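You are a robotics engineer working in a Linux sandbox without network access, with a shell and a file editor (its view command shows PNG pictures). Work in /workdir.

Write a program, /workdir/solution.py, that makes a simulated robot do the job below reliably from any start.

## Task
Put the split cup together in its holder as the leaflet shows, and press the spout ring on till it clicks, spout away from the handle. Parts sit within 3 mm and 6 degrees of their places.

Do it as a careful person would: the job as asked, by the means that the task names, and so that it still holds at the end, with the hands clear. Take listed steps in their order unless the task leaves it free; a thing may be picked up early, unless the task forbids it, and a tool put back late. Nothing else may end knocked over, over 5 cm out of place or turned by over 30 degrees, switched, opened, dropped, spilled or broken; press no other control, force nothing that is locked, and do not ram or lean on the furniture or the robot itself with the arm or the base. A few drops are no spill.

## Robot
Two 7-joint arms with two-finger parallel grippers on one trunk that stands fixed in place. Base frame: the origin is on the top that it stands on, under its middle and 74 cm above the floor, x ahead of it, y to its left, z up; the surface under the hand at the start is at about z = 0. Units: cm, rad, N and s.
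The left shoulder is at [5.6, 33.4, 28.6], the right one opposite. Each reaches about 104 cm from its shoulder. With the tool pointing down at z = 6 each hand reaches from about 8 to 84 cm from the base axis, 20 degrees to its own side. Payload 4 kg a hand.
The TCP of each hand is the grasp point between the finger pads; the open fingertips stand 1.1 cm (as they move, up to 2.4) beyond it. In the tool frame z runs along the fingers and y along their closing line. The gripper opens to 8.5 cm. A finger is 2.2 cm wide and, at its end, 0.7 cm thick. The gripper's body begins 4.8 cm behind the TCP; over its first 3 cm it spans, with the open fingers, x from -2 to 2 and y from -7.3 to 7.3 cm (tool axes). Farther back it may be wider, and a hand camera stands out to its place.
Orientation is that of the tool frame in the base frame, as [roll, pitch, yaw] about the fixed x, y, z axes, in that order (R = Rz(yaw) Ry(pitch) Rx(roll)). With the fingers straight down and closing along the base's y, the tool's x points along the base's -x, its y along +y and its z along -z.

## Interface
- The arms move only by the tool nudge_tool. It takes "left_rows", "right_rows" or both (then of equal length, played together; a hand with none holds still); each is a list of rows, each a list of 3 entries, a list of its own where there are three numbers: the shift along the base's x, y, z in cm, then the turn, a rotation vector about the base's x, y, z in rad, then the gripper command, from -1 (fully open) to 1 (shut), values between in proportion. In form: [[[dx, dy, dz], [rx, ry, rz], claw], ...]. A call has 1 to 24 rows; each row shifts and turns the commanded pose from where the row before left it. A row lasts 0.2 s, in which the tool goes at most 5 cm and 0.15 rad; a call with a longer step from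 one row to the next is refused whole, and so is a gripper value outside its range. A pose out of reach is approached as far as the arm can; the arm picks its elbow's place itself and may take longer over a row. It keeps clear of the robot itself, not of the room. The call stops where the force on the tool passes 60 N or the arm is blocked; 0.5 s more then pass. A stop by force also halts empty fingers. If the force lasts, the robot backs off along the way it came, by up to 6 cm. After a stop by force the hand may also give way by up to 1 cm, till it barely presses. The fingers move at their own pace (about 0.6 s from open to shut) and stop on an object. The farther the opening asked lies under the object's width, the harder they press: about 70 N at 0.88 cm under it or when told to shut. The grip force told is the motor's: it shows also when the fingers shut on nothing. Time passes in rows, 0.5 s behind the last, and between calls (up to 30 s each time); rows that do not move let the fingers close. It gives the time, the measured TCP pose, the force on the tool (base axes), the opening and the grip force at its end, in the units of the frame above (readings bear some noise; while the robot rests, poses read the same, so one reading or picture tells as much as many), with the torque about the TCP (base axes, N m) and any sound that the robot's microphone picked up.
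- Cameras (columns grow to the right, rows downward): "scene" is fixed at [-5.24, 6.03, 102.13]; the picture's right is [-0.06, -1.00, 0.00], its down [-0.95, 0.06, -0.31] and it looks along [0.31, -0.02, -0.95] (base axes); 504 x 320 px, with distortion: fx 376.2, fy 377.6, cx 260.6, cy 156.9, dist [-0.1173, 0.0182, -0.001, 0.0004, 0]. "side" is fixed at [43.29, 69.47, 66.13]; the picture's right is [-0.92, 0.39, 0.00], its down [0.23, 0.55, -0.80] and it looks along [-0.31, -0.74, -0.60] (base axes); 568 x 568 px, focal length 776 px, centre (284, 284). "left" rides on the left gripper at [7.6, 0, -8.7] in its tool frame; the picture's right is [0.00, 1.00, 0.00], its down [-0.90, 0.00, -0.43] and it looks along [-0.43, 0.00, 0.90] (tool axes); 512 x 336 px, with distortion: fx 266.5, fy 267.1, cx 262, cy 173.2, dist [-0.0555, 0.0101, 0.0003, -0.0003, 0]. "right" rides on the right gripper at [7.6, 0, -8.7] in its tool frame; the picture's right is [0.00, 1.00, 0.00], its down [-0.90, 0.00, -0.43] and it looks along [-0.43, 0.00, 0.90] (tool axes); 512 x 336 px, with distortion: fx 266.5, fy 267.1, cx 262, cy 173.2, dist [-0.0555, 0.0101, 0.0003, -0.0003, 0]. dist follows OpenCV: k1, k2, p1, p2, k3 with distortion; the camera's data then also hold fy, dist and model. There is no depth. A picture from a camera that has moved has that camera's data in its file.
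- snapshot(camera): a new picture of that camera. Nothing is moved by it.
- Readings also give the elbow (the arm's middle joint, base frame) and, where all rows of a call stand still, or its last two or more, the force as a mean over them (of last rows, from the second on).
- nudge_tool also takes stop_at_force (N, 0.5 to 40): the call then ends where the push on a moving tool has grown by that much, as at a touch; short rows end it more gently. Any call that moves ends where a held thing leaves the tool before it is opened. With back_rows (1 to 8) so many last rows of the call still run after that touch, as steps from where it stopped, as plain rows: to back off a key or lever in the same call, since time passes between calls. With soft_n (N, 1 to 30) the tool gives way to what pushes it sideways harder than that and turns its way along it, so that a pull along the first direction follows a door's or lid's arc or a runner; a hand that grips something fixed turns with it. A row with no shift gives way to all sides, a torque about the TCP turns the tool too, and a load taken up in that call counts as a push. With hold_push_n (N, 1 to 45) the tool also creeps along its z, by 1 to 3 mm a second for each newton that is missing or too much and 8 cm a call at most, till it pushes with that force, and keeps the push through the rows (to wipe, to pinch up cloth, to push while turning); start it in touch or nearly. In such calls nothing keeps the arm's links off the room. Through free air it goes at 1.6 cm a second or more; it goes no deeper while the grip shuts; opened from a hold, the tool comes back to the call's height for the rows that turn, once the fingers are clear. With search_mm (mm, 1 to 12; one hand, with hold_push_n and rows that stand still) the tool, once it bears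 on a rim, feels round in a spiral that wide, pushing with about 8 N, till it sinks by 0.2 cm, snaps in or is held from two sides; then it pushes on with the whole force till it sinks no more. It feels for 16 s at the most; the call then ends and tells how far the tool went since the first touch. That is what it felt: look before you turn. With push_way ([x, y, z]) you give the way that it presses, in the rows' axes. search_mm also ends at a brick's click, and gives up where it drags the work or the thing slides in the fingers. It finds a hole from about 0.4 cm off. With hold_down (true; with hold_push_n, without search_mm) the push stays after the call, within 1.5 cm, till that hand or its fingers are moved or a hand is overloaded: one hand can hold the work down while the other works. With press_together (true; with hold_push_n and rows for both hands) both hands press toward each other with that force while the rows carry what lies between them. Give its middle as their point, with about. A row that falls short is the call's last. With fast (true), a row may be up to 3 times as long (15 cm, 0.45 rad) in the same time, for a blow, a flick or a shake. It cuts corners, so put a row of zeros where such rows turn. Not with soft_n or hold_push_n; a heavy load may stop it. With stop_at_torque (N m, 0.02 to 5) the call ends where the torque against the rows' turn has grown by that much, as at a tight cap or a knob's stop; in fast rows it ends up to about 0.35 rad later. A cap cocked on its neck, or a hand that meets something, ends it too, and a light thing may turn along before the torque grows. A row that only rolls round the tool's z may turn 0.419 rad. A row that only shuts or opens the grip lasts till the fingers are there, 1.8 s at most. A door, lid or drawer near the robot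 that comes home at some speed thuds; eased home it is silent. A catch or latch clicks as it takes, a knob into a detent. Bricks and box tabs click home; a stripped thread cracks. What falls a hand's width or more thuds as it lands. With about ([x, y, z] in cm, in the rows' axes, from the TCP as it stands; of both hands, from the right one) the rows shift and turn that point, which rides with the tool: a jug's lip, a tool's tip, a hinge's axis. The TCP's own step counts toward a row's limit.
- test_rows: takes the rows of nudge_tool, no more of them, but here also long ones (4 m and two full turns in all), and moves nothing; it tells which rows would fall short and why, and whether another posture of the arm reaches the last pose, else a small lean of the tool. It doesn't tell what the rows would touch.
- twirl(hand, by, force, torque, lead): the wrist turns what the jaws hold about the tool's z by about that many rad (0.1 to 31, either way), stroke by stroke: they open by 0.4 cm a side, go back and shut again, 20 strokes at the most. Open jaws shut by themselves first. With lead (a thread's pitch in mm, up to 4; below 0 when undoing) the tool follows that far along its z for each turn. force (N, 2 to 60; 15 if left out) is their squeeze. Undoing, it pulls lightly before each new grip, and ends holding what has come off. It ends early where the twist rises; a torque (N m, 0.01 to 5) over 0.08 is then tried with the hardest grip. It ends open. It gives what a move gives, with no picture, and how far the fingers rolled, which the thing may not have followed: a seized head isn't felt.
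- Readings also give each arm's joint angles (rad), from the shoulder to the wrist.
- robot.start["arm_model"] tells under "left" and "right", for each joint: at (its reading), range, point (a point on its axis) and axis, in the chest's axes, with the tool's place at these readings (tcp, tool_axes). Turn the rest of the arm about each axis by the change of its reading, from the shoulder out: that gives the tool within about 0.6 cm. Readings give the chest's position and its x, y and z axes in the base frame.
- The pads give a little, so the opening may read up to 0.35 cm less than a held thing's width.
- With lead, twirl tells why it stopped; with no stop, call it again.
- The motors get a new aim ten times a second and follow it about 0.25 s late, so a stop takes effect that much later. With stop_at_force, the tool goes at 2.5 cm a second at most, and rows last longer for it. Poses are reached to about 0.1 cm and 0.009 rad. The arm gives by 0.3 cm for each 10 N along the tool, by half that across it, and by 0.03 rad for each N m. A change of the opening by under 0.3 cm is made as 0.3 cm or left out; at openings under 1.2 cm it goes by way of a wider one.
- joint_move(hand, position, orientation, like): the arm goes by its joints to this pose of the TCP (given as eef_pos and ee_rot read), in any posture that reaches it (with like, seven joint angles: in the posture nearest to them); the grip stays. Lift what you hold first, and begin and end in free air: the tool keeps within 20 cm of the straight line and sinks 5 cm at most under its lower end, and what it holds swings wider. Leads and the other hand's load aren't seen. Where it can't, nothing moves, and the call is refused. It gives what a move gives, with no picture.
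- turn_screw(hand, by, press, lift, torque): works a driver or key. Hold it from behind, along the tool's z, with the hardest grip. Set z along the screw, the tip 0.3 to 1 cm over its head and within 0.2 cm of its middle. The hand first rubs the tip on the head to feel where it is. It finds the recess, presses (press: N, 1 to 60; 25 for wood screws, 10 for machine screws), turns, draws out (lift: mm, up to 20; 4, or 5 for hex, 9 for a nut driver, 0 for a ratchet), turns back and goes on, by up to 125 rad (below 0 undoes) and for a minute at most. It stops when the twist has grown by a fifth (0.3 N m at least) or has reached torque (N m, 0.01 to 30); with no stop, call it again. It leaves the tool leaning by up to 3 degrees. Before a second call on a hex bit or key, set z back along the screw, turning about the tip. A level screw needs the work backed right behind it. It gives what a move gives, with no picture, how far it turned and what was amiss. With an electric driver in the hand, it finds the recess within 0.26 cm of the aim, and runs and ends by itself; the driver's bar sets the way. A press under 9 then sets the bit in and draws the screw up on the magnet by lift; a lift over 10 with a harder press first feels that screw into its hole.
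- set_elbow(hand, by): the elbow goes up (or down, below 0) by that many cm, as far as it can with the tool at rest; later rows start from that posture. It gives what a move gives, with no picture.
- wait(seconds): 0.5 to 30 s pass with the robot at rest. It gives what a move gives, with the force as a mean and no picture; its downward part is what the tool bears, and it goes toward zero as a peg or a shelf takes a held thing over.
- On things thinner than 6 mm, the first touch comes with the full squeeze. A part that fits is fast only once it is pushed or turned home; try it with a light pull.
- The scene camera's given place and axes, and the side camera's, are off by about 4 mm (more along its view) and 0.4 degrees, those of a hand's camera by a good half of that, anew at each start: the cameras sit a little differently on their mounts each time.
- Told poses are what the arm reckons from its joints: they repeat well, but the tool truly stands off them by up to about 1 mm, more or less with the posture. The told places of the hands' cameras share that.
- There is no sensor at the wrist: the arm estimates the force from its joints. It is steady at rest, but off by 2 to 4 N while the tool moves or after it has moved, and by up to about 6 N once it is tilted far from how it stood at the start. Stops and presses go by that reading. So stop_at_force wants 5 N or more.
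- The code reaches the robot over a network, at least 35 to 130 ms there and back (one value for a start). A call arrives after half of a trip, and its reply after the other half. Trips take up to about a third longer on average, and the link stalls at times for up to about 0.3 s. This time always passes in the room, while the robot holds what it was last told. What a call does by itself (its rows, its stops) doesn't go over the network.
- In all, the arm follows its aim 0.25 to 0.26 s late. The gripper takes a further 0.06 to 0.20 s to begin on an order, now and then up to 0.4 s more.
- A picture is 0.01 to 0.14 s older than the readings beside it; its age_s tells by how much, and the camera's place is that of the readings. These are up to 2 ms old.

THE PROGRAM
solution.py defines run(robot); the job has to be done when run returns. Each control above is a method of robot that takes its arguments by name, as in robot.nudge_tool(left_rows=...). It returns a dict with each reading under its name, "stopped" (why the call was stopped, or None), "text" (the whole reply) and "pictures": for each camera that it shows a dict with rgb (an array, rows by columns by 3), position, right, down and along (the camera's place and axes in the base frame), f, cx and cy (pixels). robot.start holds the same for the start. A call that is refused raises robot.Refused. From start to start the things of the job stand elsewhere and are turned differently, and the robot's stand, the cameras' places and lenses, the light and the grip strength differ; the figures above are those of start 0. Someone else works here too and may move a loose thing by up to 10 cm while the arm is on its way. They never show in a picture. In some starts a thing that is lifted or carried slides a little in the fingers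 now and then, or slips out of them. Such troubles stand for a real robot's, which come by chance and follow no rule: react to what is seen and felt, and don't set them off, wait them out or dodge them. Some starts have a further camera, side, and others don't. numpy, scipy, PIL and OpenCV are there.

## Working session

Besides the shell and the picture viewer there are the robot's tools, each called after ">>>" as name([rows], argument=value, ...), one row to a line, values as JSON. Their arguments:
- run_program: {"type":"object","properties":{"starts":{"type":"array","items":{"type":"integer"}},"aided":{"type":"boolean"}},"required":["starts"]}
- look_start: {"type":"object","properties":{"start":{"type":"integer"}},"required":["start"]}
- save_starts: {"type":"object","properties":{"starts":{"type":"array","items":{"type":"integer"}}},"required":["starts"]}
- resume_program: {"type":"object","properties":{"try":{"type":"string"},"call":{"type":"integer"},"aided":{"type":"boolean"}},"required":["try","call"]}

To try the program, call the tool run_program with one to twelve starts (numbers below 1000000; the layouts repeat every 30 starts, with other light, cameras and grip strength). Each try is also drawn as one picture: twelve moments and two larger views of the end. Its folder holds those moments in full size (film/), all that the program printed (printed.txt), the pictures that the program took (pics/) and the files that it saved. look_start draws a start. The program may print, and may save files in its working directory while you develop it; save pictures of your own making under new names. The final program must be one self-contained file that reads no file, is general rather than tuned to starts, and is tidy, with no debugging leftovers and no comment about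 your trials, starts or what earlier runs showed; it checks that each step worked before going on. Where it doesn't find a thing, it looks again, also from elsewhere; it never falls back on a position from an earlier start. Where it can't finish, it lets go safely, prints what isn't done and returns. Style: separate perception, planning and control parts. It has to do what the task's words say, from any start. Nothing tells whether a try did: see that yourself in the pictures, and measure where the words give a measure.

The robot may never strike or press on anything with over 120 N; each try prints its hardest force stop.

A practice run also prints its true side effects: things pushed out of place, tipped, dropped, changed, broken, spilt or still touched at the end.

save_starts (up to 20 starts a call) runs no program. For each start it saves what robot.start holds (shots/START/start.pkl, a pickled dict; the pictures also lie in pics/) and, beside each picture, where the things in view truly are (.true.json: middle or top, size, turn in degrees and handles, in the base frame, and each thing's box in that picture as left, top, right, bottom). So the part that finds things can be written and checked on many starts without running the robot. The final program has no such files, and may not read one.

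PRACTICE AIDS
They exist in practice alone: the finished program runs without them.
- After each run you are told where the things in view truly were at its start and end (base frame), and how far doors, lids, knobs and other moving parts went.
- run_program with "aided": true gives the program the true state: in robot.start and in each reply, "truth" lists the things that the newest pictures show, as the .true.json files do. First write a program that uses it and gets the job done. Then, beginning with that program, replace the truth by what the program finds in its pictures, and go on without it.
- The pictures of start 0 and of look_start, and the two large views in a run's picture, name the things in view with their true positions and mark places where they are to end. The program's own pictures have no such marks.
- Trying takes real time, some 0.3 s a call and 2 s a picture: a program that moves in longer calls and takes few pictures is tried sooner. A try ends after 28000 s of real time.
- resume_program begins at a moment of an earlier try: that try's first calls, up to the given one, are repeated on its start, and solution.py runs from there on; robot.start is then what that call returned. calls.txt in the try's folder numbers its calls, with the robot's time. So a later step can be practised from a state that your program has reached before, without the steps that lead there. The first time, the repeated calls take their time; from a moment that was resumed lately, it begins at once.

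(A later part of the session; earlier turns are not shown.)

```bash
cd /workdir; cat src/h_job.py
```

```text
# =====================================================================================
# The job
# =====================================================================================

# Where to try a part that does not go into its guide, beside the place that the pictures give.
ENTRY_OFFSETS = [(0, 0), (0, 0), (0.15, 0), (-0.15, 0), (0, 0.15), (0, -0.15), (0.15, 0.15), (-0.15, -0.15),
                 (0.15, -0.15), (-0.15, 0.15), (0.3, 0), (-0.3, 0), (0, 0.3), (0, -0.3)]
ATTEMPTS, MOST_PRESS = 8, 51.0


class Job:
    """done counts the leaflet's steps that are finished; plan is the one being carried out.

    tried lists the picks of the present step, searched the points where its parts were looked for.
    """

    def __init__(self, robot):
        self.link = Link(robot)
        self.hands = {side: Hand(self.link, side) for side in SHOULDERS}
        self.scene = Scene()
        self.done, self.plan, self.tried, self.searched = 0, None, [], []

    @property
    def kind(self):
        return STEPS[self.done][0]

    @property
    def goal(self):
        return self.scene.cup @ STEPS[self.done][1]

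    # --- Looking. ----------------------------------------------------------------------

    def park(self, hand):
        if gap_between(hand.aim, PARKED[hand.side])[0] < 1 and not hand.is_wound:
            return
        if not hand.is_flipped:
            with suppress(Trouble):
                hand.travel(gate(hand.side, hand.aim), self.scene.bodies())
        if hand.aim[2, 3] < 37: log("PARKFAIL", hand.is_flipped)  # DEV
        hand.climb(self.scene.bodies())
        hand.go_home()

    def take(self, side):
        """The hand of this side in an easy posture, with the other one out of its way."""
        for hand in sorted(self.hands.values(), key=lambda hand: hand.side == side):
            if hand.side != side or hand.is_wound:
                self.park(hand)
        return self.hands[side]

    def overview(self):
        """A view of the whole table with both arms out of the way."""
        for hand in self.hands.values():
            self.park(hand)
        return View(self.link.picture("scene"))

    def look_from(self, stations):
        """(hand, view) pairs from those of the stations that can be reached."""
        looks = []
        for side, tool in stations:
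            with suppress(Trouble):
                hand = self.take(side)
                hand.set_opening(FULL_OPENING)
                hand.travel(tool, self.scene.bodies())
                looks.append((hand, hand.look()))
        log("LOOKS", len(looks), "of", len(stations))  # DEV
        return looks

    def get_bearings(self):
        """Find the leaflet and the cup, calibrate both hand cameras on the cup, then find the parts."""
        scene = self.scene
        for hand in self.hands.values():
            hand.move(at_height(hand.aim, max(hand.aim[2, 3], PARKED[hand.side][2, 3])))
        overview, looks = self.overview(), []
        for stations in STATIONS:
            looks += self.look_from(stations)
            views = [view for _, view in looks]
            scene.leaflet = find_leaflet([overview] + views)
            scene.cup = find_cup(views, scene.bodies(HOLDER, CUP))
            if scene.leaflet is not None and scene.cup is not None:
                break
        if scene.cup is None:
            raise Trouble("the cup was not found")
        for side in SHOULDERS:
            looks += self.calibrate(side)
        scene.find_parts([view.correct(hand.mount) for hand, view in looks])
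        log("SCENE", [(p.kind.name, None if p.where is None else vec(p.where)[[0, 1, 5]]) for p in scene.parts])  # DEV

    def calibrate(self, side):
        hand, looks = self.hands[side], []
        for twists in ((-1.5, 0, 1.5), (2.2, 0.7, -0.7, -2.2)):
            looks += self.look_from([(side, over_cup(side, self.scene.cup, twist)) for twist in twists])
            found = calibrate([view for _, view in looks], self.scene.cup, self.scene.bodies(HOLDER, CUP))
            if found:
                hand.cup, hand.mount = found
                self.scene.cup = hand.cup
                log("CAL", side, vec(hand.cup), vec(hand.mount))  # DEV
                return looks
        raise Trouble(f"the {side} camera could not be calibrated on the cup")

    def locate(self, part, point, views=()):
        """Look for a lost part round a point from close by; False if it is not there."""
        views = [view for _, view in self.look_from(round_point(point, self.scene.bodies()))] + list(views)
        at_cup = part.kind is self.kind and np.linalg.norm((point - self.goal[:3, 3])[:2]) < 8
        return bool(views) and self.scene.find_lost(part, views, point, self.goal if at_cup else None)

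    def search(self, part, views):
        """Look for a lost part wherever its colour shows; points that were tried twice come last."""
        points = traces([self.overview()] + views, part.kind.colour, self.scene.bodies(), part.near)
        points.sort(key=lambda point: sum(np.linalg.norm(point - other) < 4 for other in self.searched) // 2)
        log("TRACES", part.kind.name, np.round(points, 1).tolist(), part.near)  # DEV
        for point in points[:3] + [self.goal[:3, 3]]:
            self.searched.append(point)
            if self.locate(part, point, views):
                return

    def survey(self):
        """Look over the table anew, and from elsewhere if a part of the kind that is next is not found."""
        scene, views = self.scene, []
        for stations in STATIONS:
            views += [view for _, view in self.look_from(stations)]
            if not views:
                continue
            scene.find_parts(views)
            for part in scene.loose():
                if part.where is None:
                    self.search(part, views)
            log("SCENE", [(p.kind.name, None if p.where is None else vec(p.where)[[0, 1, 5]]) for p in self.scene.parts])  # DEV
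            if all(part.where is not None for part in scene.loose(self.kind)):
                return

    # --- Taking a part. ----------------------------------------------------------------

    def reachable(self, candidates):
        """The best of the plans that has room and that its arm can follow, or None."""
        for plan in islice(clear_plans(candidates, self.scene.bodies(), self.tried), 30):
            hand = self.take(plan.side)
            if (hand.can_follow(plan_paths(plan, hand.aim, hand.twist))
                    and hand.route_to(backed(plan.part.where @ plan.grip.tool, FAR_LOOK), self.scene.bodies())):
                log("PLAN", plan.side, round(plan.cost, 2), plan.part.kind.name, vec(plan.part.where), "grip", plan.grip.width, plan.grip.opening, round(plan.grip.feel, 1), "tilt", round(tilt_of(plan.part.where @ plan.grip.tool), 2), round(tilt_of(plan.goal @ plan.grip.tool), 2), "to", apply(plan.goal, plan.part.kind.shape.middle).round(1))  # DEV
                return plan
        return None

    def choose(self):
        """A plan for the next part and the action that carries it out. Fallen dividers go before racked ones."""
        scene, goal = self.scene, self.goal
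        known = [part for part in scene.loose(self.kind) if part.where is not None]
        ways = [(self.put_in, lambda part: direct_plans(part, goal)),
                (self.put_aside, lambda part: staging_plans(part, resting_places(scene, part, goal))),
                (self.drag, lambda part: drag_plans(part, scene.bodies(part)) if part.play is not IN_RACK else [])]
        for racked, (action, plans_for) in product((False, True), ways):
            plan = self.reachable([plan for part in known if (part.play is IN_RACK) == racked
                                   for plan in plans_for(part)])
            if plan:
                return plan, action
        raise Trouble(f"no hand can take the {self.kind.name}" if known else f"no {self.kind.name} is in sight")

    def close_in(self, plan):
        """Bring the open hand to the part, looking twice; False if the plan no longer fits."""
        hand, part, grip = self.hands[plan.side], plan.part, plan.grip
        hand.set_opening(grip.opening)
        hand.travel(backed(part.where @ grip.tool, FAR_LOOK), self.scene.bodies())
        for next_distance, search in ((NEAR_LOOK, True), (0.0, False)):
            expected = part.where
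            if not self.scene.follow_part(part, hand.look(), search):
                raise Trouble(f"the {part.kind.name} is not where it was")
            distance, angle = gap_between(part.where, expected)
            if distance > 1.0 or angle > 0.15 or np.isinf(pick_cost(part, grip, self.scene.bodies(part), 0.05)):
                hand.reach(backed(expected @ grip.tool, FAR_LOOK))
                return False
            hand.reach(backed(part.where @ grip.tool, next_distance), 1.0, stop_at_force=12)
        hand.settle(part.where @ grip.tool, within=0.08, tries=2)
        return True

    def pick(self, plan):
        hand, part, grip = self.hands[plan.side], plan.part, plan.grip
        if grip.feel and hand.move(backed(hand.aim, -grip.feel), 0.08, stop_at_force=6):
            hand.move(backed(hand.aim, fingertip(grip.width) - fingertip(grip.opening)), 0.1)
        hand.set_opening(0)
        log("GRIP", vec(inverse(part.where @ grip.tool) @ hand.tool), hand.opening, hand.force)  # DEV
        if abs(hand.opening - grip.width) > 0.3:
            hand.set_opening(grip.opening)
            raise Trouble(f"the fingers did not close on the {part.kind.name} as they should")
        hand.part, hand.held = part, centred(inverse(hand.tool) @ part.where, grip)
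        part.lose()
        hand.withdraw(10, self.scene.bodies())

    # --- Putting a part down or in. ----------------------------------------------------

    def let_go(self, hand):
        part, hand.part = hand.part, None
        part.where = hand.tool @ hand.held
        hand.set_opening(hand.opening + LET_GO)
        hand.reach(backed(hand.aim, BACK_OFF), 1.5)

    def set_down(self, hand, goal):
        """Lower the held part to the table until it touches, and let it go there."""
        tool = goal @ inverse(hand.held)
        hand.travel(shifted(tool, 4 * UP), self.scene.bodies())
        if not hand.move(shifted(tool, 1.0 * UP), 0.3, stop_at_force=8):
            hand.move(shifted(tool, -1.5 * UP), 0.1, stop_at_force=6)
        self.let_go(hand)

    def find_again(self, plan):
        if not self.locate(plan.part, apply(plan.goal, plan.part.kind.shape.middle)):
            raise Trouble(f"the {plan.part.kind.name} is not seen where it was left")

    def put_aside(self, plan):
        """Lay the part on a free place, to take it anew from there."""
        self.pick(plan)
        self.set_down(self.hands[plan.side], plan.goal)
        self.find_again(plan)

    def drag(self, plan):
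        """Pull the part over the table with shut fingertips."""
        hand, part = self.hands[plan.side], plan.part
        shift = (plan.goal[:3, 3] - part.where[:3, 3]) * (1, 1, 0)
        if not hand.move(shifted(hand.aim, -2 * UP), 0.1, stop_at_force=6):
            raise Trouble(f"the fingertips did not meet the {part.kind.name}")
        hand.move(shifted(hand.aim, shift), 0.5, hold_push_n=7, push_way=[0, 0, -1])
        hand.aim, part.where = hand.tool, plan.goal
        hand.withdraw(8, self.scene.bodies(part))
        self.find_again(plan)

    def take_aim(self, hand):
        """Look at the held part over the cup; gives the cup's pose as seen from here."""
        kind = hand.part.kind
        cup, held, in_place, seen = self.scene.sight_held(hand.look(), hand.cup, kind, hand.held, hand.opening)
        if not in_place:
            raise Trouble("the cup is not seen in its place")
        if not seen:
            raise Trouble(f"the {kind.name} is not seen in the fingers")
        hand.held = held
        return cup

    def insert(self, hand, goal):
        """Lower the held part into its guide toward the goal, a pose in the cup; gives the height left."""
        kind = hand.part.kind
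        bottom = kind.shape.underside(goal)

        def tool_at(z, offset=(0, 0)):
            return cup @ shifted(goal, (*offset, z - bottom)) @ inverse(hand.held)

        def height():
            return kind.shape.underside(inverse(cup) @ hand.tool @ hand.held)

        cup = hand.cup
        hand.travel(tool_at(HOVER), self.scene.bodies())
        cup = self.take_aim(hand)
        hand.reach(tool_at(CUP_RIM + 1.0), 1.5)
        cup = self.take_aim(hand)
        for offset in ENTRY_OFFSETS:
            hand.move(tool_at(kind.entry + 0.3, offset), 0.5, stop_at_force=8)
            cup = self.take_aim(hand)
            hand.settle(tool_at(kind.entry + 0.25, offset), apply(hand.held, kind.shape.middle))
            log("OFF", vec(inverse(cup) @ hand.tool @ hand.held))  # DEV
            hand.move(shifted(hand.aim, (kind.guided - 0.35 - kind.entry - 0.25) * UP), 0.12, stop_at_force=8)
            log("ENTRY", kind.name, offset, round(height(), 2), "in" if height() < kind.guided else "BLOCK")  # DEV
            if height() < kind.guided:
                break
        else:
            raise Trouble(f"the {kind.name} does not enter")
        if height() > bottom + 1:
            if not hand.move(tool_at(bottom + 0.7, np.divide(offset, 2)), 0.5, stop_at_force=12):
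                hand.move(tool_at(bottom - 0.5, np.divide(offset, 2)), 0.1, stop_at_force=7)
        log("DOWN", vec(inverse(cup) @ hand.tool @ hand.held))  # DEV
        return height() - bottom

    def put_in(self, plan):
        """Put the part in its place and see that it is there. No guide sets the ring's turn, so that is measured."""
        hand, part = self.hands[plan.side], plan.part
        goal = inverse(self.scene.cup) @ plan.goal
        self.pick(plan)
        short = self.insert(hand, goal)
        self.let_go(hand)
        if part.kind is not RING and short < 0.5 and self.scene.sight_placed(part, hand.look(), hand.cup @ goal):
            part.where = plan.goal
        else:
            self.find_again(plan)

    def over_ring(self, ring):
        """Bring a hand over the ring; gives it and the pose in which both fingertips meet the collar."""
        for side, tool in press_poses(self.scene, ring):
            hand = self.take(side)
            hand.set_opening(FULL_OPENING)
            above = shifted(hand.cup @ tool, 4 * UP)
            if hand.route_to(above, self.scene.bodies()):
                hand.travel(above, self.scene.bodies())
                offset = self.scene.sight_ring(ring, hand.look(), hand.cup @ STEPS[-1][1])
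                if offset is None:
                    raise Trouble("the ring is not seen on the cup")
                return hand, shifted(hand.cup @ tool, offset)
        raise Trouble("no hand can reach over the ring")

    def press_ring(self, ring):
        """Press until the ring clicks. The fingers are fully open, since only at their stop are they stiff."""
        hand, tool = self.over_ring(ring)
        hand.reach(shifted(tool, 0.8 * UP), 1.0, stop_at_force=12)
        hand.settle(shifted(tool, 0.8 * UP), within=0.06, tries=3)
        hand.move(shifted(hand.aim, -1.6 * UP), 0.1, stop_at_force=6)
        touch = hand.tool[2, 3]
        for _ in range(12):
            if self.link.snapped or hand.force[2] > MOST_PRESS or hand.tool[2, 3] < touch - 0.5:
                break
            hand.reach(shifted(hand.aim, -0.22 * UP))
        hand.reach(shifted(tool, 6 * UP), 1.0)
        if not self.link.snapped:
            raise Trouble("the ring did not click")
        ring.where = at_height(self.goal, RING_HOME)
        if not self.scene.sight_placed(ring, hand.look(), ring.where):
            print("The ring clicked, but is not clearly seen on the cup.")

    # --- The whole. --------------------------------------------------------------------

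    def do_step(self):
        """Bring a part of the next kind to its goal, by way of the table if one grip will not do."""
        for _ in range(ATTEMPTS):
            for part in self.scene.loose(self.kind):
                if part.where is not None and part.kind.apart(part.where, self.goal) < 0.6:
                    if part.kind is RING:
                        self.press_ring(part)
                    else:
                        part.where = self.goal
                    part.placed = True
                    return
            self.plan, action = self.choose()
            self.tried.append((self.plan.side, self.plan.part.where @ self.plan.grip.tool))
            if self.close_in(self.plan):
                action(self.plan)
        raise Trouble(f"the {self.kind.name} does not come to its place")

    def empty(self, hand):
        """Lay what a hand holds on a free place of the table, or else on whatever is under it."""
        grip = Grip(inverse(hand.held), hand.opening, hand.opening)
        plans = put_downs(hand.side, hand.part, grip, resting_places(self.scene, hand.part, self.goal))
        for plan in sorted(plans, key=lambda plan: plan.cost)[:10]:
            if hand.route_to(shifted(plan.goal @ grip.tool, 4 * UP), self.scene.bodies()):
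                with suppress(Trouble):
                    self.set_down(hand, plan.goal)
                break
        if hand.part is not None:
            hand.move(at_height(hand.aim, 0), 0.3, stop_at_force=7)
            self.let_go(hand)

    def back_out(self):
        """After a trouble, get both hands free and empty."""
        for hand in self.hands.values():
            with suppress(Trouble):
                if hand.aim[2, 3] < 25:
                    hand.withdraw(10, self.scene.bodies())
            with suppress(Trouble):
                if hand.part is not None:
                    self.empty(hand)
        if self.plan is not None:
            self.plan.part.lose(self.hands[self.plan.side].aim[:3, 3])
        self.plan = None

    def persist(self, action, look_again=None):
        """Try an action until it works. A picture that cannot be evaluated counts as a trouble, too."""
        for attempt in range(ATTEMPTS):
            try:
                if attempt and look_again:
                    look_again()
                return action()
            except (Trouble, ValueError, cv2.error) as trouble:
                print(f"Trouble: {trouble}.")
                log("TROUBLE", trouble)  # DEV
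                self.back_out()
        raise Trouble(f"{ATTEMPTS} attempts failed")

    def assemble(self):
        self.persist(self.get_bearings)
        while self.done < len(STEPS):
            self.link.snapped = False
            self.persist(self.do_step, self.survey)
            self.done, self.plan, self.tried, self.searched = self.done + 1, None, [], []

    def finish(self):
        """Leave the hands open and clear, and say how far the job got."""
        self.back_out()
        for hand in self.hands.values():
            with suppress(Trouble):
                self.park(hand)
        left = [kind.name for kind, _ in STEPS[self.done:]]
        print("Not in place: " + ", ".join(left) + "." if left else "The cup is assembled.")


def run(robot):
    job = Job(robot)
    try:
        job.assemble()
    except Exception as error:
        print(f"Stopped: {error}.")
        log("STOPPED", __import__("traceback").format_exc())  # DEV
    job.finish()
```

```bash
cd /workdir; cat src/d_finding.py src/e_scene.py
```

```text
# --- Finding things anywhere on the table. ---------------------------------------------

TABLE_LOW, TABLE_HIGH = np.array([-3.0, -SIDE_LIMIT]), np.array([72.0, SIDE_LIMIT])

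# How far a thing's shift and turn may be from what is expected.
ON_TABLE = (1.0, 1.0, 0.05, 1e-3, 1e-3, 0.15)
IN_RACK = (0.3, 0.3, 0.05, 0.02, 0.02, 0.05)
ASKEW = (0.3, 0.3, 0.15, 0.03, 0.03, 0.06)
IN_CUP = (0.1, 0.1, 0.1, 0.004, 0.004, 0.03)

# Coloured spots of the leaflet's print: along its y, and up the sheet.
LEAFLET_SPOTS = {"teal": [(12.7, 10.4), (12.7, 8.8), (11.2, 13.4), (5.3, 7.5), (7.3, 9.0), (-4.3, 7.1),
                          (-1.2, 8.3), (-7.2, 8.6), (-9.1, 8.9), (-11.3, 6.6), (-17.4, 6.6), (-14.4, 3.8),
                          (-14.4, 9.4)],
                 "yellow": [(6.0, 21.2), (4.2, 22.3)], "pink": [(-4.0, 21.5), (-6.0, 22.0)],
                 "blue": [(-14.2, 21.8), (-15.6, 20.6)]}


def leaflet_match(views, places, blur):
    """How well the print is seen for each (x, y, yaw) of the leaflet."""
    cos, sin = np.cos(places[:, 2:]), np.sin(places[:, 2:])
    total = np.zeros(len(places))
    for colour, spots in LEAFLET_SPOTS.items():
        x, y, z = np.array([LEAFLET_SLOPE * up + (0, along, 0) for along, up in spots]).T
        points = np.stack([places[:, :1] + cos * x - sin * y, places[:, 1:2] + sin * x + cos * y,
                           z + 0 * cos], -1)
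        for view in views:
            spread = blur * view.focal[0] / view.camera[2, 3]
            seen = np.sqrt(cv2.GaussianBlur(view.colour(colour), (0, 0), spread).clip(0))
            pixels = view.project(points)
            total += np.sum((sample(seen, pixels) - 0.2) * view.inside(pixels), 1)
    return total


def find_leaflet(views):
    def best_of(xs, ys, yaws, blur):
        places = np.stack(np.meshgrid(xs, ys, yaws), -1).reshape(-1, 3)
        match = leaflet_match(views, places, blur)
        return places[match.argmax()], match.max()

    (x, y, yaw), _ = best_of(np.arange(20, 70, 1.4), np.arange(-35, 35, 1.4), np.arange(-0.6, 0.61, 0.1), 0.8)
    steps = np.linspace(-1, 1, 11)
    (x, y, yaw), match = best_of(x + 1.5 * steps, y + 1.5 * steps, yaw + 0.12 * steps, 0.35)
    return upright(x, y, yaw) if match > 5 else None


def patches(view, colour, height, least_area, others):
    """Patches of a colour over the table: middle point, pixels a cm and half size in pixels."""
    _, _, stats, _ = cv2.connectedComponentsWithStats(
        cv2.morphologyEx((view.colour(colour) > 0.5).astype(np.uint8), cv2.MORPH_CLOSE, np.ones((3, 3))))
    if len(stats) < 2:
        return []
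    halves = stats[1:, 2:4] / 2
    points, depths = view.on_level(stats[1:, :2] + halves - 0.5, height)
    scales = view.focal[0] / depths
    keep = (stats[1:, 4] / scales ** 2 > least_area) & view.unhidden(points, others)
    keep &= np.all((points[:, :2] > TABLE_LOW) & (points[:, :2] < TABLE_HIGH), 1)
    return list(zip(points[keep], scales[keep], halves[keep]))


def slide_outline(view, shape, frame, tint, scale, half):
    """The best level shift of a placed shape's outline over a colour map, and its contrast."""
    points, _, out = shape.outline(apply(inverse(frame), view.camera[:3, 3]), 1 / view.focal[0])
    middle = apply(frame, shape.middle)
    centre = view.project(middle)
    offset = max(0.28, 1.4 / scale)
    inner, outer = (view.project(apply(frame, points + side * offset * out)) - centre for side in (-1, 1))
    if len(points) < 10 or np.abs(outer).max() > 300:
        return 0.0, frame
    radius = np.abs(np.vstack([inner, outer])).max(0).astype(int) + 2
    kernel = np.zeros(2 * radius[::-1] + 1, np.float32)
    for pixels, sign in ((inner, 1), (outer, -1)):
        np.add.at(kernel, tuple((pixels + radius).round().astype(int).T[::-1]), sign / len(points))
    play = (np.abs(half - radius) + 1.5 * scale).astype(int)
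    window = cv2.getRectSubPix(tint, tuple(2 * (radius + play) + 1), tuple(centre))
    _, contrast, _, best = cv2.minMaxLoc(cv2.matchTemplate(window, kernel, cv2.TM_CCORR))
    found, _ = view.on_level(centre + best - play, middle[2])
    return contrast, shifted(frame, found[0] - middle)


def guess_poses(view, shape, colour, rests, others, near=None):
    """(contrast, pose) guesses for a shape that rests in one of these poses, shifted over the table."""
    guesses = []
    middle = shape.middle
    least_area = 0.07 * np.prod(np.sort(shape.high - shape.low)[1:])
    for point, scale, half in patches(view, colour, apply(rests[0], middle)[2], least_area, others):
        if near is not None and np.linalg.norm(point[:2] - near[:2]) > 16:
            continue
        tint = cv2.GaussianBlur(view.colour(colour), (0, 0), max(0.6, 0.15 * scale))
        for rest in rests:
            frame = shifted(rest, (point - apply(rest, middle)) * (1, 1, 0))
            guesses.append(slide_outline(view, shape, frame, tint, scale, half))
    return guesses


def turned(rest, span=2 * np.pi, step=0.175):
    count = int(round(span / step))
    return [upright(0, 0, span * n / count) @ rest for n in range(count)]


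def best_distinct(rated, count, alike):
    """The best (merit, pose) pairs, leaving out those that are like a better one."""
    kept = []
    for merit, frame in sorted(rated, key=lambda pair: -pair[0]):
        if len(kept) < count and not any(alike(frame, other) for _, other in kept):
            kept.append((merit, frame))
    return kept


def fit_pose(models, views, frame, spread=ON_TABLE, reaches=(5, 3, 2)):
    """Shift and turn a thing to fit the views: the share of its edges found, and its pose."""
    items = [(model, view) for model in models for view in views]

    def place(x):
        moved = nudged(frame, x)
        return [(moved, view.camera) for _, view in items]

    fit = Fit(items, place, spread, reaches)
    return fit.count.sum() / max(fit.expected.sum(), 40), fit.places[0][0]


def find_resting(views, shape, colour, rests, others, near=None):
    """(merit, pose) pairs for a shape on the table, the best first."""
    guesses = [guess for view in views for guess in guess_poses(view, shape, colour, rests, others, near)]
    guesses = best_distinct([guess for guess in guesses if guess[0] > 0.2], 8,
                            lambda a, b: np.all(np.less(gap_between(a, b), (2, 0.4))))
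    fits = [fit_pose([Outline(shape, colour, others)], views, frame) for _, frame in guesses]
    return best_distinct(fits, 3, lambda a, b: gap_between(a, b)[0] < 1.5)


def spout_aligned(views, ring, others):
    """The ring's pose turned about its axis to where the views show the spout, if they do."""
    probes = [(x, y, 2.0) for x, y in ((-0.7, -6.1), (0.7, -6.1), (-0.6, -6.7), (0.6, -6.7),
                                       (-1.8, -6.2), (1.8, -6.2), (-1.45, -6.9), (1.45, -6.9))]
    frames = [ring @ turn for turn in turned(np.eye(4), step=0.035)]
    points = np.vstack([apply(frame, probes) for frame in frames])
    contrast = np.zeros(len(frames))
    for view in views:
        pixels = view.project(points)
        seen = view.inside(pixels) & view.unhidden(points, others, RING.colour)
        tints = (sample(view.colour(RING.colour), pixels[None])[0] - 0.5) * seen
        contrast += tints.reshape(-1, 8) @ np.repeat([0.25, -0.25], 4)
    contrast = gaussian_filter(contrast, 1.0, mode="wrap")
    log("SPOUT", round(contrast.max(), 2), "at", np.degrees(wrap(0.035 * contrast.argmax())).round(), "here", round(contrast[0], 2))  # DEV
    return frames[contrast.argmax()] if contrast.max() > 0.55 else ring


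def fit_part(kind, views, frame, spread, others):
    """The share of a part's edges that the views show near this pose, and its exact pose."""
    model = Outline(kind.shape, kind.colour, others)
    merit, frame = fit_pose([model], views, frame, spread, (8, 5, 3, 2, 2))
    if kind is RING:
        merit, frame = fit_pose([model], views, spout_aligned(views, frame, others), spread, (4, 3, 2))
    return merit, frame


def find_cup(views, others):
    """The cup's pose: its holder gives the place, the block under its rail the direction."""
    found = []
    for _, holder in find_resting(views, HOLDER, "wood", turned(np.eye(4), np.pi / 2), others):
        models = [Outline(HOLDER, "wood", others + [Body(CUP, holder)]), Rim()]
        fits = [fit_pose(models, [view], holder, (1, 1, 0.3, 1e-4, 1e-4, 0.15)) for view in views]
        found.append((np.mean(sorted(merit for merit, _ in fits)[-2:]), holder))
    merit, holder = max(found, key=lambda pair: pair[0], default=(0, None))
    if merit < 0.5:
        return None

    def wood_at_block(cup):
        points = apply(cup, [(x, -5.95, RAIL_FOOT) for x in (-0.7, 0, 0.7)])
        shares = [sample(view.colour("wood"), view.project(points)[None]).mean() for view in views
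                  if view.inside(view.project(points)).all()
                  and view.unhidden(points, [Body(CUP_WALL, cup)]).all()]
        return np.mean(shares) if shares else 0.5

    return min((holder @ quarter for quarter in turned(np.eye(4), step=np.pi / 2)), key=wood_at_block)


def find_rack(views, others):
    found = find_resting(views, RACK, "wood", turned(np.eye(4), np.pi), others)
    return found[0][1] if found and found[0][0] > 0.3 else None


def find_racked(views, rack, kind):
    """(merit, pose) pairs for dividers of this kind in the rack's slots, the best first."""
    model = Outline(kind.shape, kind.colour, [Body(RACK, rack)])
    spread = (0.2, 0.2, 0.03, 0.01, 0.01, 0.02)
    fits = [fit_pose([model], views, rack @ pose((x, 0, RACK_FLOOR)), spread, (4, 2)) for x in RACK_SLOTS]
    return sorted(fits, key=lambda pair: -pair[0])


def calibrate(views, cup, others):
    """From views round the cup: the cup's pose and the camera's mount, or None if they do not fit."""
    models = [Outline(HOLDER, "wood", others + [Body(CUP, cup)]), Rim(others)]
    items = [(model, view) for view in views for model in models]

    def place(x):
        moved, mount = cup @ upright(*x[:3]), pose(x[3:6], x[6:])
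        return [(moved, view.told @ mount) for _, view in items]

    fit = Fit(items, place, (1, 1, 0.1, 0.25, 0.25, 0.35, 0.005, 0.005, 0.005), (12, 8, 5, 3, 2, 2))
    if np.sum(fit.support[::2] > 0.6) < 2:
        return None
    return fit.places[0][0], pose(fit.x[3:6], fit.x[6:])


# --- Finding a part that has fallen and may lie any way round. -------------------------

CELL = 0.45


def traces(views, colour, others, near=None):
    """Points on the table where a colour shows that no known thing accounts for, the clear and near first."""
    sightings = []
    for view in views:
        pixels = np.argwhere(view.colour(colour) > 0.5)[:, ::-1]
        if len(pixels) == 0:
            continue
        points, depths = view.on_level(pixels, 0)
        known = [body for body in others if body.colour == colour or body.shape is LEAFLET]
        keep = np.all((points[:, :2] > TABLE_LOW) & (points[:, :2] < TABLE_HIGH), 1)
        keep[keep] = view.unhidden(points[keep], known)
        areas = np.zeros(view.image.shape[:2], np.float32)
        areas[tuple(pixels[keep].T[::-1])] = (depths[keep] / view.focal[0]) ** 2
        solid = cv2.morphologyEx((areas > 0).astype(np.uint8), cv2.MORPH_OPEN, np.ones((4, 4)))
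        count, labels, stats, middles = cv2.connectedComponentsWithStats(solid)
        for n in range(1, count):
            patch = areas[labels == n]
            compact = min(1.0, 4 * len(patch) / stats[n, 2:4].max() ** 2)
            sightings.append((view.on_level(middles[n], 2.0)[0][0], min(patch.sum() * compact, 30)))
    found = []
    while sightings:
        points, weights = map(np.array, zip(*sightings))
        close = np.linalg.norm(points[:, None] - points, axis=2) < 5
        remoteness = 0 if near is None else np.linalg.norm((points - near)[:, :2], axis=1) / 20
        group = close[np.argmax(close @ weights ** 2 / (1 + remoteness ** 2) ** 2)]
        if weights[group].max() > 2:
            found.append(np.average(points[group], 0, weights[group] ** 2))
        sightings = [sighting for sighting, used in zip(sightings, group) if not used]
    return found


def colour_field(views, colour, corner, counts, others):
    """For each cell of a grid, how well the views that see it agree that it has the colour."""
    points = corner + CELL * np.indices(counts).reshape(3, -1).T
    agree, looks = np.full(len(points), 0.35), np.full(len(points), 0.5)
    for view in views:
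        pixels = view.project(points)
        seen = view.inside(pixels)
        seen[seen] = view.unhidden(points[seen], others, colour)
        agree[seen] += map_coordinates(view.colour(colour), pixels[seen].T[::-1], order=1)
        looks += seen
    for body in others:
        unseen = np.flatnonzero((looks < 1) & (agree > 0))
        agree[unseen] *= body.shape.distance(apply(inverse(body.frame), points[unseen])) > 0
    return ((agree / looks) ** 3 * (points[:, 2] > -0.3)).reshape(counts)


def search_field(field, corner, shape):
    """(merit, pose) pairs for a shape in a colour field: the best of many random poses, improved."""
    random = np.random.default_rng(0)
    cloud = random.uniform(shape.low - 0.9, shape.high + 0.9, (5000, 3))
    distance = shape.distance(cloud)
    inner, outer = cloud[distance < 0][:70], cloud[(distance > 0.5) & (distance < 0.9)][:70]
    probes = np.vstack([inner, outer]) - shape.middle
    weights = np.concatenate([np.full(len(inner), 1 / len(inner)), np.full(len(outer), -0.6 / len(outer))])

    def merits(grid, middles, turns):
        cells = (middles[:, :, None] + turns.as_matrix() @ probes.T - corner[:, None]) / CELL
        return map_coordinates(grid, cells.transpose(1, 0, 2), order=1) @ weights

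    odds = gaussian_filter(field ** 2, 0.3 * shape.radius / CELL).ravel() ** 2 + 1e-12
    cells = np.unravel_index(random.choice(len(odds), 20000, p=odds / odds.sum()), field.shape)
    middles, turns = corner + CELL * np.transpose(cells), Rotation.from_quat(random.normal(size=(20000, 4)))
    soft = gaussian_filter(field, 1.0)
    best = np.argsort(-merits(soft, middles, turns))[:200]
    for stride in np.geomspace(0.9, 0.12, 16):
        parents = np.repeat(best, 14)
        strides = stride * (np.arange(len(parents)) % 14 > 0)[:, None]
        middles = middles[parents] + 0.6 * strides * random.normal(size=(len(parents), 3))
        turns = Rotation.from_rotvec(strides / shape.radius * random.normal(size=(len(parents), 3))) * turns[parents]
        rated = merits(soft if stride > 0.5 else field, middles, turns)
        best = rated.reshape(-1, 14).argmax(1) + 14 * np.arange(len(best))
    return [(rated[n], pose(middles[n], turns[n].as_rotvec()) @ pose(-shape.middle)) for n in best]


def find_fallen(views, kind, point, others):
    """The pose that best fits the views for a part near a point; a poor fit is shaken and fitted anew."""
    half = kind.shape.radius + 4.5
    corner = np.array([point[0] - half, point[1] - half, -CELL])
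    counts = (np.array([2 * half, 2 * half, 16]) / CELL).astype(int)
    found = search_field(colour_field(views, kind.colour, corner, counts, others), corner, kind.shape)
    guesses = best_distinct(found, 8, lambda a, b: kind.apart(a, b) < 1.5)
    items = [(Outline(kind.shape, kind.colour, others), view) for view in views]
    spread = np.repeat([0.6, 0.15], 3)

    def refined(guess, start=None):
        def place(x):
            return [(guess @ nudged(pose(kind.shape.middle), x) @ pose(-kind.shape.middle), view.camera)
                    for view in views]

        return Fit(items, place, spread, (8, 6, 4, 3, 2), start)

    def merit(fit):
        return fit.count.sum() - 0.4 * fit.expected.sum()

    best = max((refined(guess) for _, guess in guesses), key=merit)
    first = merit(best)  # DEV
    for start in spread * np.random.default_rng(0).normal(size=(20, 6)):
        if best.count.sum() < 0.65 * best.expected.sum():
            best = max(best, refined(best.places[0][0], start), key=merit)
    log("FALLEN", kind.name, [round(first), round(merit(best))])  # DEV
    return best.places[0][0]


def settled(kind, frame):
    """The pose set down flat on the table, or None if it is far from any way of resting there."""
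    for down in kind.downs:
        turn = turn_onto(frame[:3, :3] @ unit(down), -UP)
        if np.linalg.norm(turn) < 0.1 and kind.shape.underside(frame) < 0.5:
            middle = pose(apply(frame, kind.shape.middle))
            return kind.shape.raised(middle @ pose(turn=turn) @ inverse(middle) @ frame, 0)
    return None


# --- What is known about the table. ----------------------------------------------------

# How far the cup may seem to shift and turn between views, and a part in the tool's axes.
CUP_PLAY = (0.08, 0.08, 0.08, 0.002, 0.002, 0.004)
GRIP_PLAY = (0.2, 0.08, 0.5, 0.02, 0.06, 0.05)

# Ways in which a part may have moved in the fingers: how far down, and round the closing line.
SLIDES = [(0, 0), (0.7, 0), (1.4, 0), (0, 0.12), (0, -0.12), (0, 0.25), (0, -0.25)]


@dataclass(eq=False)
class Part:
    """play tells how the part stands; where is None while it is in a hand or has not been found,
    and near is then a point near which it got lost."""
    kind: Kind
    play: tuple
    where: np.ndarray = None
    placed: bool = False
    near: np.ndarray = None

    def lose(self, near=None):
        self.near = near if self.where is None else self.where[:3, 3]
        self.where, self.play, self.placed = None, ASKEW, False


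class Scene:
    def __init__(self):
        self.leaflet = self.cup = self.rack = None
        self.parts = [Part(kind, IN_RACK if kind in DIVIDERS else ON_TABLE) for kind, _ in STEPS]

    def bodies(self, *without):
        """All that is known to stand about, but for the given parts and shapes."""
        things = [Body(LEAFLET, self.leaflet), Body(HOLDER, self.cup, "wood"), Body(CUP, self.cup),
                  Body(RACK, self.rack, "wood")]
        if self.leaflet is not None:
            things.append(Body(WALL, pose(apply(self.leaflet, LEAFLET.corners)[:, 0].max() * X)))
        things += [Body(part.kind.shape, part.where, part.kind.colour)
                   for part in self.parts if part not in without]
        return ROBOT + SIDES + [body for body in things if body.frame is not None and body.shape not in without]

    def loose(self, kind=None):
        return [part for part in self.parts if not part.placed and kind in (None, part.kind)]

    def find_parts(self, views):
        """Find the rack, the dividers in it and the parts that rest on the table; others count as lost."""
        rack = find_rack(views, self.bodies(RACK, *self.loose()))
        self.rack = self.rack if rack is None else rack
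        for kind in DIVIDERS if self.rack is not None else []:
            parts = sorted(self.loose(kind), key=lambda part: part.play is not IN_RACK)
            for part, (merit, frame) in zip(parts, find_racked(views, self.rack, kind) if parts else []):
                if merit > (0.12 if part.play is IN_RACK else 0.45):
                    part.where, part.play = frame, IN_RACK
                elif part.play is IN_RACK:
                    part.lose()
        for part in reversed(self.loose()):
            if part.play is not IN_RACK:
                merit, frame = self._search(part, views) if part.play is ON_TABLE else (0, None)
                if merit < 0.3:
                    part.lose(part.near)
                else:
                    part.where = frame

    def _search(self, part, views, near=None):
        """Look for a part that rests as it did, but may have been shifted and turned."""
        kind = part.kind
        rest = np.eye(4) if part.where is None else shifted(part.where, part.where[:3, 3] * (-1, -1, 0))
        found = find_resting(views, kind.shape, kind.colour, turned(rest), self.bodies(part), near)
        return fit_part(kind, views, found[0][1], ON_TABLE, self.bodies(part)) if found else (0.0, None)

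    def find_lost(self, part, views, point, goal=None):
        """Look for a part at its goal, then near a point, lying any way round; False if it is not there."""
        kind, others = part.kind, self.bodies(part)
        fits = [] if goal is None else [(*fit_part(kind, views, goal, IN_CUP, others), ASKEW)]
        if fits: log("ATGOAL", round(float(fits[0][0]), 2), vec(inverse(goal) @ fits[0][1]))  # DEV
        if not fits or fits[0][0] < 0.55:
            frame = find_fallen(views, kind, point, others)
            rest = settled(kind, frame)
            frame, play = (frame, ASKEW) if rest is None else (rest, ON_TABLE)
            fits.append((*fit_part(kind, views, frame, play, others), play))
        merit, frame, play = max(fits, key=lambda fit: fit[0])
        log("FOUND", kind.name, round(float(merit), 2), vec(frame), "flat" if play is ON_TABLE else "askew")  # DEV
        twins = [body.frame for body in others if body.shape is kind.shape]
        if merit < 0.4 or any(kind.apart(frame, twin) < 2.0 for twin in twins):
            return False
        part.where, part.play = frame, play
        return True

    def follow_part(self, part, view, search):
        """Bring a part's pose up to date from a close view; False if it is not seen there."""
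        fits = [fit_part(part.kind, [view], part.where, part.play, self.bodies(part))]
        if search and part.play is ON_TABLE and fits[0][0] < 0.6:
            fits.append(self._search(part, [view], part.where[:3, 3]))
        merit, frame = max(fits, key=lambda pair: pair[0])
        log("FOLLOW", part.kind.name, [round(float(m), 2) for m, _ in fits], vec(frame), "was", vec(part.where))  # DEV
        if merit > 0.33:
            part.where = frame
        return merit > 0.33

    def sight_held(self, view, cup, kind, held, opening):
        """One view of a held part over the cup: the cup's pose, the part's pose in the tool, whether
        the holder stands where it should, and whether the part was seen."""
        pivot = pose((0, 0, fingertip(opening) - 0.6))
        others = self.bodies(HOLDER) + [Body(kind.shape, view.tool @ held)]
        rim_others = [body for body in others if body.shape is not CUP]
        models = [Outline(HOLDER, "wood", others), Rim(rim_others),
                  Outline(kind.shape, kind.colour, self.bodies(CUP))]

        def place(x):
            moved = cup @ pose(x[:3], x[3:6])
            slid = view.tool @ pivot @ pose(x[6:9], x[9:]) @ inverse(pivot) @ held
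            return [(moved, view.camera), (moved, view.camera), (slid, view.camera)]

        fit = None
        for slide, swing in SLIDES:
            start = np.concatenate([np.zeros(6), -slide * view.tool[2, :3], swing * Y])
            other = Fit([(model, view) for model in models], place, CUP_PLAY + GRIP_PLAY, start=start)
            if fit is None or other.support[2] > fit.support[2] + 0.03:
                fit = other
            if fit.support[2] > 0.8:
                break
        log("AIM", vec(inverse(fit.places[0][0]) @ fit.places[2][0]), "x", fit.x, fit.support.round(2), fit.count, slide, swing)  # DEV
        in_place = fit.expected[0] < 40 or fit.support[:2].max() > 0.3
        return fit.places[0][0], inverse(view.tool) @ fit.places[2][0], in_place, fit.support[2] > 0.33

    def sight_ring(self, ring, view, frame):
        """How far the ring lies beside this pose on the cup, or None if it is not seen there."""
        merit, seen = fit_part(RING, [view], frame, IN_CUP, self.bodies(ring, CUP))
        log("RING", round(merit, 2), vec(inverse(frame) @ seen))  # DEV
        return np.clip(seen[:3, 3] - frame[:3, 3], -0.25, 0.25) * (1, 1, 0) if merit > 0.33 else None

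    def sight_placed(self, part, view, frame):
        """Whether the view shows a part at this pose on the cup."""
        others = self.bodies(part, CUP) + [Body(CUP_WALL, self.cup)]
        share = view.shows(Body(part.kind.shape, frame, part.kind.colour), others)
        log("PLACED", part.kind.name, round(share, 2))  # DEV
        return share > 0.55
```

```bash
cd /workdir; ls runs | tail -12; cat dev/lg.sh; grep -n -B6 "has no way" runs/033_start186/log.txt | cut -c1-220 | head -60; cat dev/t9.py
```

```text
032_start181
032_start183
033_start140
033_start143
033_start185
033_start186
033_start188
033_start191
033_start194
033_start197
033_start199
033_start203
#!/bin/bash
grep -v '^   #' /workdir/runs/$1/log.txt | cut -c1-${2:-230}
246-   #242 t413.6 right n4 d[ 1.83  1.92 -2.45] g0.01 {'stop_at_force': 12} -> [40.0, 36.37, 2.94] [-3.142, -0.801, 0.808] F[0.6, 1.7, 2.4] T[-0.5, 0.26, 0.07] w4.17 q[1.0, 1.1, -0.5, 1.4, 1.9, 0.6, -1.9] e[28, -2, 47] 
247-   #243 t414.3 right n1 d[ 0.03  0.08 -0.03] g0.01  -> [40.04, 36.46, 2.94] [-3.142, -0.801, 0.808] F[0.5, 1.6, 2.4] T[-0.4, 0.32, 0.07] w4.17 q[1.0, 1.1, -0.5, 1.4, 1.9, 0.6, -1.9] e[28, -2, 46] 
248-   #244 t418.1 right n16 d[ 0.61  0.63 -0.85] g0.01 {'stop_at_force': 6} -> [40.59, 37.11, 2.32] [-3.142, -0.801, 0.808] F[0.4, 0.2, 2.8] T[-0.21, 0.1, 0.17] w4.17 q[1.0, 1.2, -0.5, 1.3, 1.9, 0.6, -1.9] e[28, -2, 46]
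249-   #245 t419.7 right n1 d[0. 0. 0.] g1.00  -> [40.68, 37.21, 2.44] [-3.142, -0.803, 0.808] F[1.5, 2.8, 4.9] T[-0.29, 0.19, 0.05] w2.4 q[1.0, 1.2, -0.5, 1.3, 1.9, 0.6, -1.9] e[28, -1, 46] 
250-GRIP [ 0.35 -0.05  1.02  0.02  0.17 -0.04] 2.4 [1.5 2.8 4.9]
251-   #246 t422.9 right n13 d[ 0.  0. 10.] g1.00  -> [40.65, 37.14, 12.09] [-3.14, -0.798, 0.808] F[-0.1, 2.5, -0.1] T[-0.35, 0.06, -0.29] w2.4 q[0.9, 1.0, -0.6, 1.3, 1.6, 0.6, -1.6] e[27, -5, 51] 
252:TROUBLE the right hand has no way to [25.8  5.  21.6]
--
297-FOLLOW pink divider [0.78] [  46.99   43.66    0.14  100.61   42.03 -100.61] was [  46.89   43.62    0.14  100.66   41.98 -100.66]
298-   #295 t522.5 right n4 d[ 1.87  1.82 -2.44] g0.01 {'stop_at_force': 12} -> [39.95, 36.58, 2.94] [-3.14, -0.796, 0.791] F[0.7, 0.7, 1.4] T[-0.23, 0.26, 0.11] w4.2 q[1.1, 1.1, -0.3, 1.4, 1.8, 0.5, -2.0] e[24, 0, 48] 
299-   #296 t526.2 right n16 d[ 0.62  0.62 -0.85] g0.01 {'stop_at_force': 6} -> [40.53, 37.27, 2.34] [-3.142, -0.798, 0.792] F[-1.1, 0.5, 2.1] T[-0.19, -0.01, 0.01] w4.2 q[1.1, 1.1, -0.3, 1.3, 1.8, 0.5, -1.9] e[24, 0, 47
300-   #297 t527.2 right n1 d[0. 0. 0.] g1.00  -> [40.56, 37.28, 2.45] [-3.141, -0.801, 0.792] F[-0.1, 1.7, 2.7] T[-0.16, 0.08, -0.07] w2.4 q[1.1, 1.1, -0.3, 1.3, 1.8, 0.5, -2.0] e[24, 0, 47] 
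301-GRIP [ 0.34 -0.09  1.06  0.06  0.06 -0.02] 2.4 [-0.1  1.7  2.7]
302-   #298 t530.4 right n13 d[ 0.  0. 10.] g1.00  -> [40.53, 37.22, 12.19] [-3.141, -0.797, 0.791] F[-0.7, 2.0, -0.1] T[-0.26, 0.03, -0.29] w2.4 q[1.0, 1.0, -0.4, 1.3, 1.5, 0.5, -1.6] e[24, -4, 53] 
303:TROUBLE the right hand has no way to [25.8  5.  21.5]
--
348-FOLLOW pink divider [0.75] [  46.96   43.67    0.13  101.11   41.46 -101.11] was [  46.9    43.64    0.16  101.18   41.37 -101.19]
349-   #347 t634.6 right n4 d[ 1.86  1.77 -2.47] g0.01 {'stop_at_force': 12} -> [39.81, 36.58, 2.98] [-3.14, -0.799, 0.773] F[-0.7, 1.0, 0.7] T[-0.25, 0.03, -0.01] w4.23 q[1.2, 1.1, -0.1, 1.4, 1.8, 0.4, -2.0] e[20, 1, 49
350-   #348 t638.4 right n16 d[ 0.62  0.61 -0.85] g0.01 {'stop_at_force': 6} -> [40.38, 37.27, 2.33] [-3.14, -0.801, 0.775] F[-1.2, 1.1, 2.9] T[-0.09, 0.11, -0.1] w4.23 q[1.2, 1.1, -0.1, 1.3, 1.7, 0.4, -2.0] e[21, 1, 48]
351-   #349 t639.5 right n1 d[0. 0. 0.] g1.00  -> [40.41, 37.34, 2.44] [-3.142, -0.805, 0.775] F[-0.8, 2.9, 3.7] T[-0.17, 0.06, -0.17] w2.4 q[1.2, 1.1, -0.1, 1.3, 1.7, 0.4, -2.0] e[21, 1, 48] 
352-GRIP [ 0.32 -0.09  1.02 -0.16  0.29  0.13] 2.4 [-0.8  2.9  3.7]
353-   #350 t642.8 right n13 d[ 0.  0. 10.] g1.00  -> [40.48, 37.18, 12.21] [-3.141, -0.801, 0.775] F[0.7, 1.6, -1.5] T[-0.17, 0.04, -0.12] w2.4 q[1.1, 0.9, -0.2, 1.3, 1.4, 0.5, -1.6] e[21, -3, 53] 
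354:TROUBLE the right hand has no way to [25.8  5.  21.6]
from t7 import *
def scene_of(s):
    T=tr(s); sc=Scene(); sc.leaflet=T['leaflet']; sc.cup=T['cup']; sc.rack=T.get('rack')
    dv=list(T['div'])
    for p in sc.parts:
        if p.kind is HANDLE: p.where=T['handle']
        elif p.kind is RING: p.where=T['ring']
        else:
            k=[i for i,(c,_) in enumerate(dv) if c==p.kind.colour]
            if k: p.where=dv.pop(k[0])[1]
    return sc
def desc(p): return '%s%.1f/t%.1f,%.1f/w%.1f%s'%(p.side[0],p.cost,tilt_of(p.part.where@p.grip.tool),tilt_of(p.goal@p.grip.tool),p.grip.width,'f' if p.grip.feel else '')
def solve(sc,parts,goal,depth=3):
    out=[]
    for _ in range(depth):
        p=next(clear_plans([q for part in parts for q in direct_plans(part,goal)],sc.bodies()),None)
        if p: out.append(desc(p)); p.part.where=p.goal; p.part.placed=True; return out
        p=next(clear_plans(staging_plans(parts[0],resting_places(sc,parts[0],goal)),sc.bodies()),None)
        if not p:
            p=next(clear_plans(drag_plans(parts[0],sc.bodies(parts[0])),sc.bodies()),None)
            if not p: break
            out.append('DRAG')
        out.append('S'+desc(p)+str(apply(p.goal,p.part.kind.shape.middle).round().astype(int))); k=p.part.kind
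        d=min(k.downs,key=lambda d:(p.goal[:3,:3]@unit(d))[2]); fr=nudged(p.goal,np.r_[0,0,0,turn_onto(p.goal[:3,:3]@unit(d),-UP)])
        p.part.where=k.shape.raised(fr,0)
    parts[0].placed=True; parts[0].where=goal
    return out+['NONE']
if __name__=='__main__':
  for s in map(int,sys.argv[1:]):
    sc=scene_of(s); out=[]; t=time.time()
    for kind,goal in STEPS:
        parts=[p for p in sc.loose(kind) if p.where is not None]
        out.append('>'.join(solve(sc,parts,sc.cup@goal)) if parts else '-')
    print(s,' '.join(out),round(time.time()-t,1),flush=True)
```

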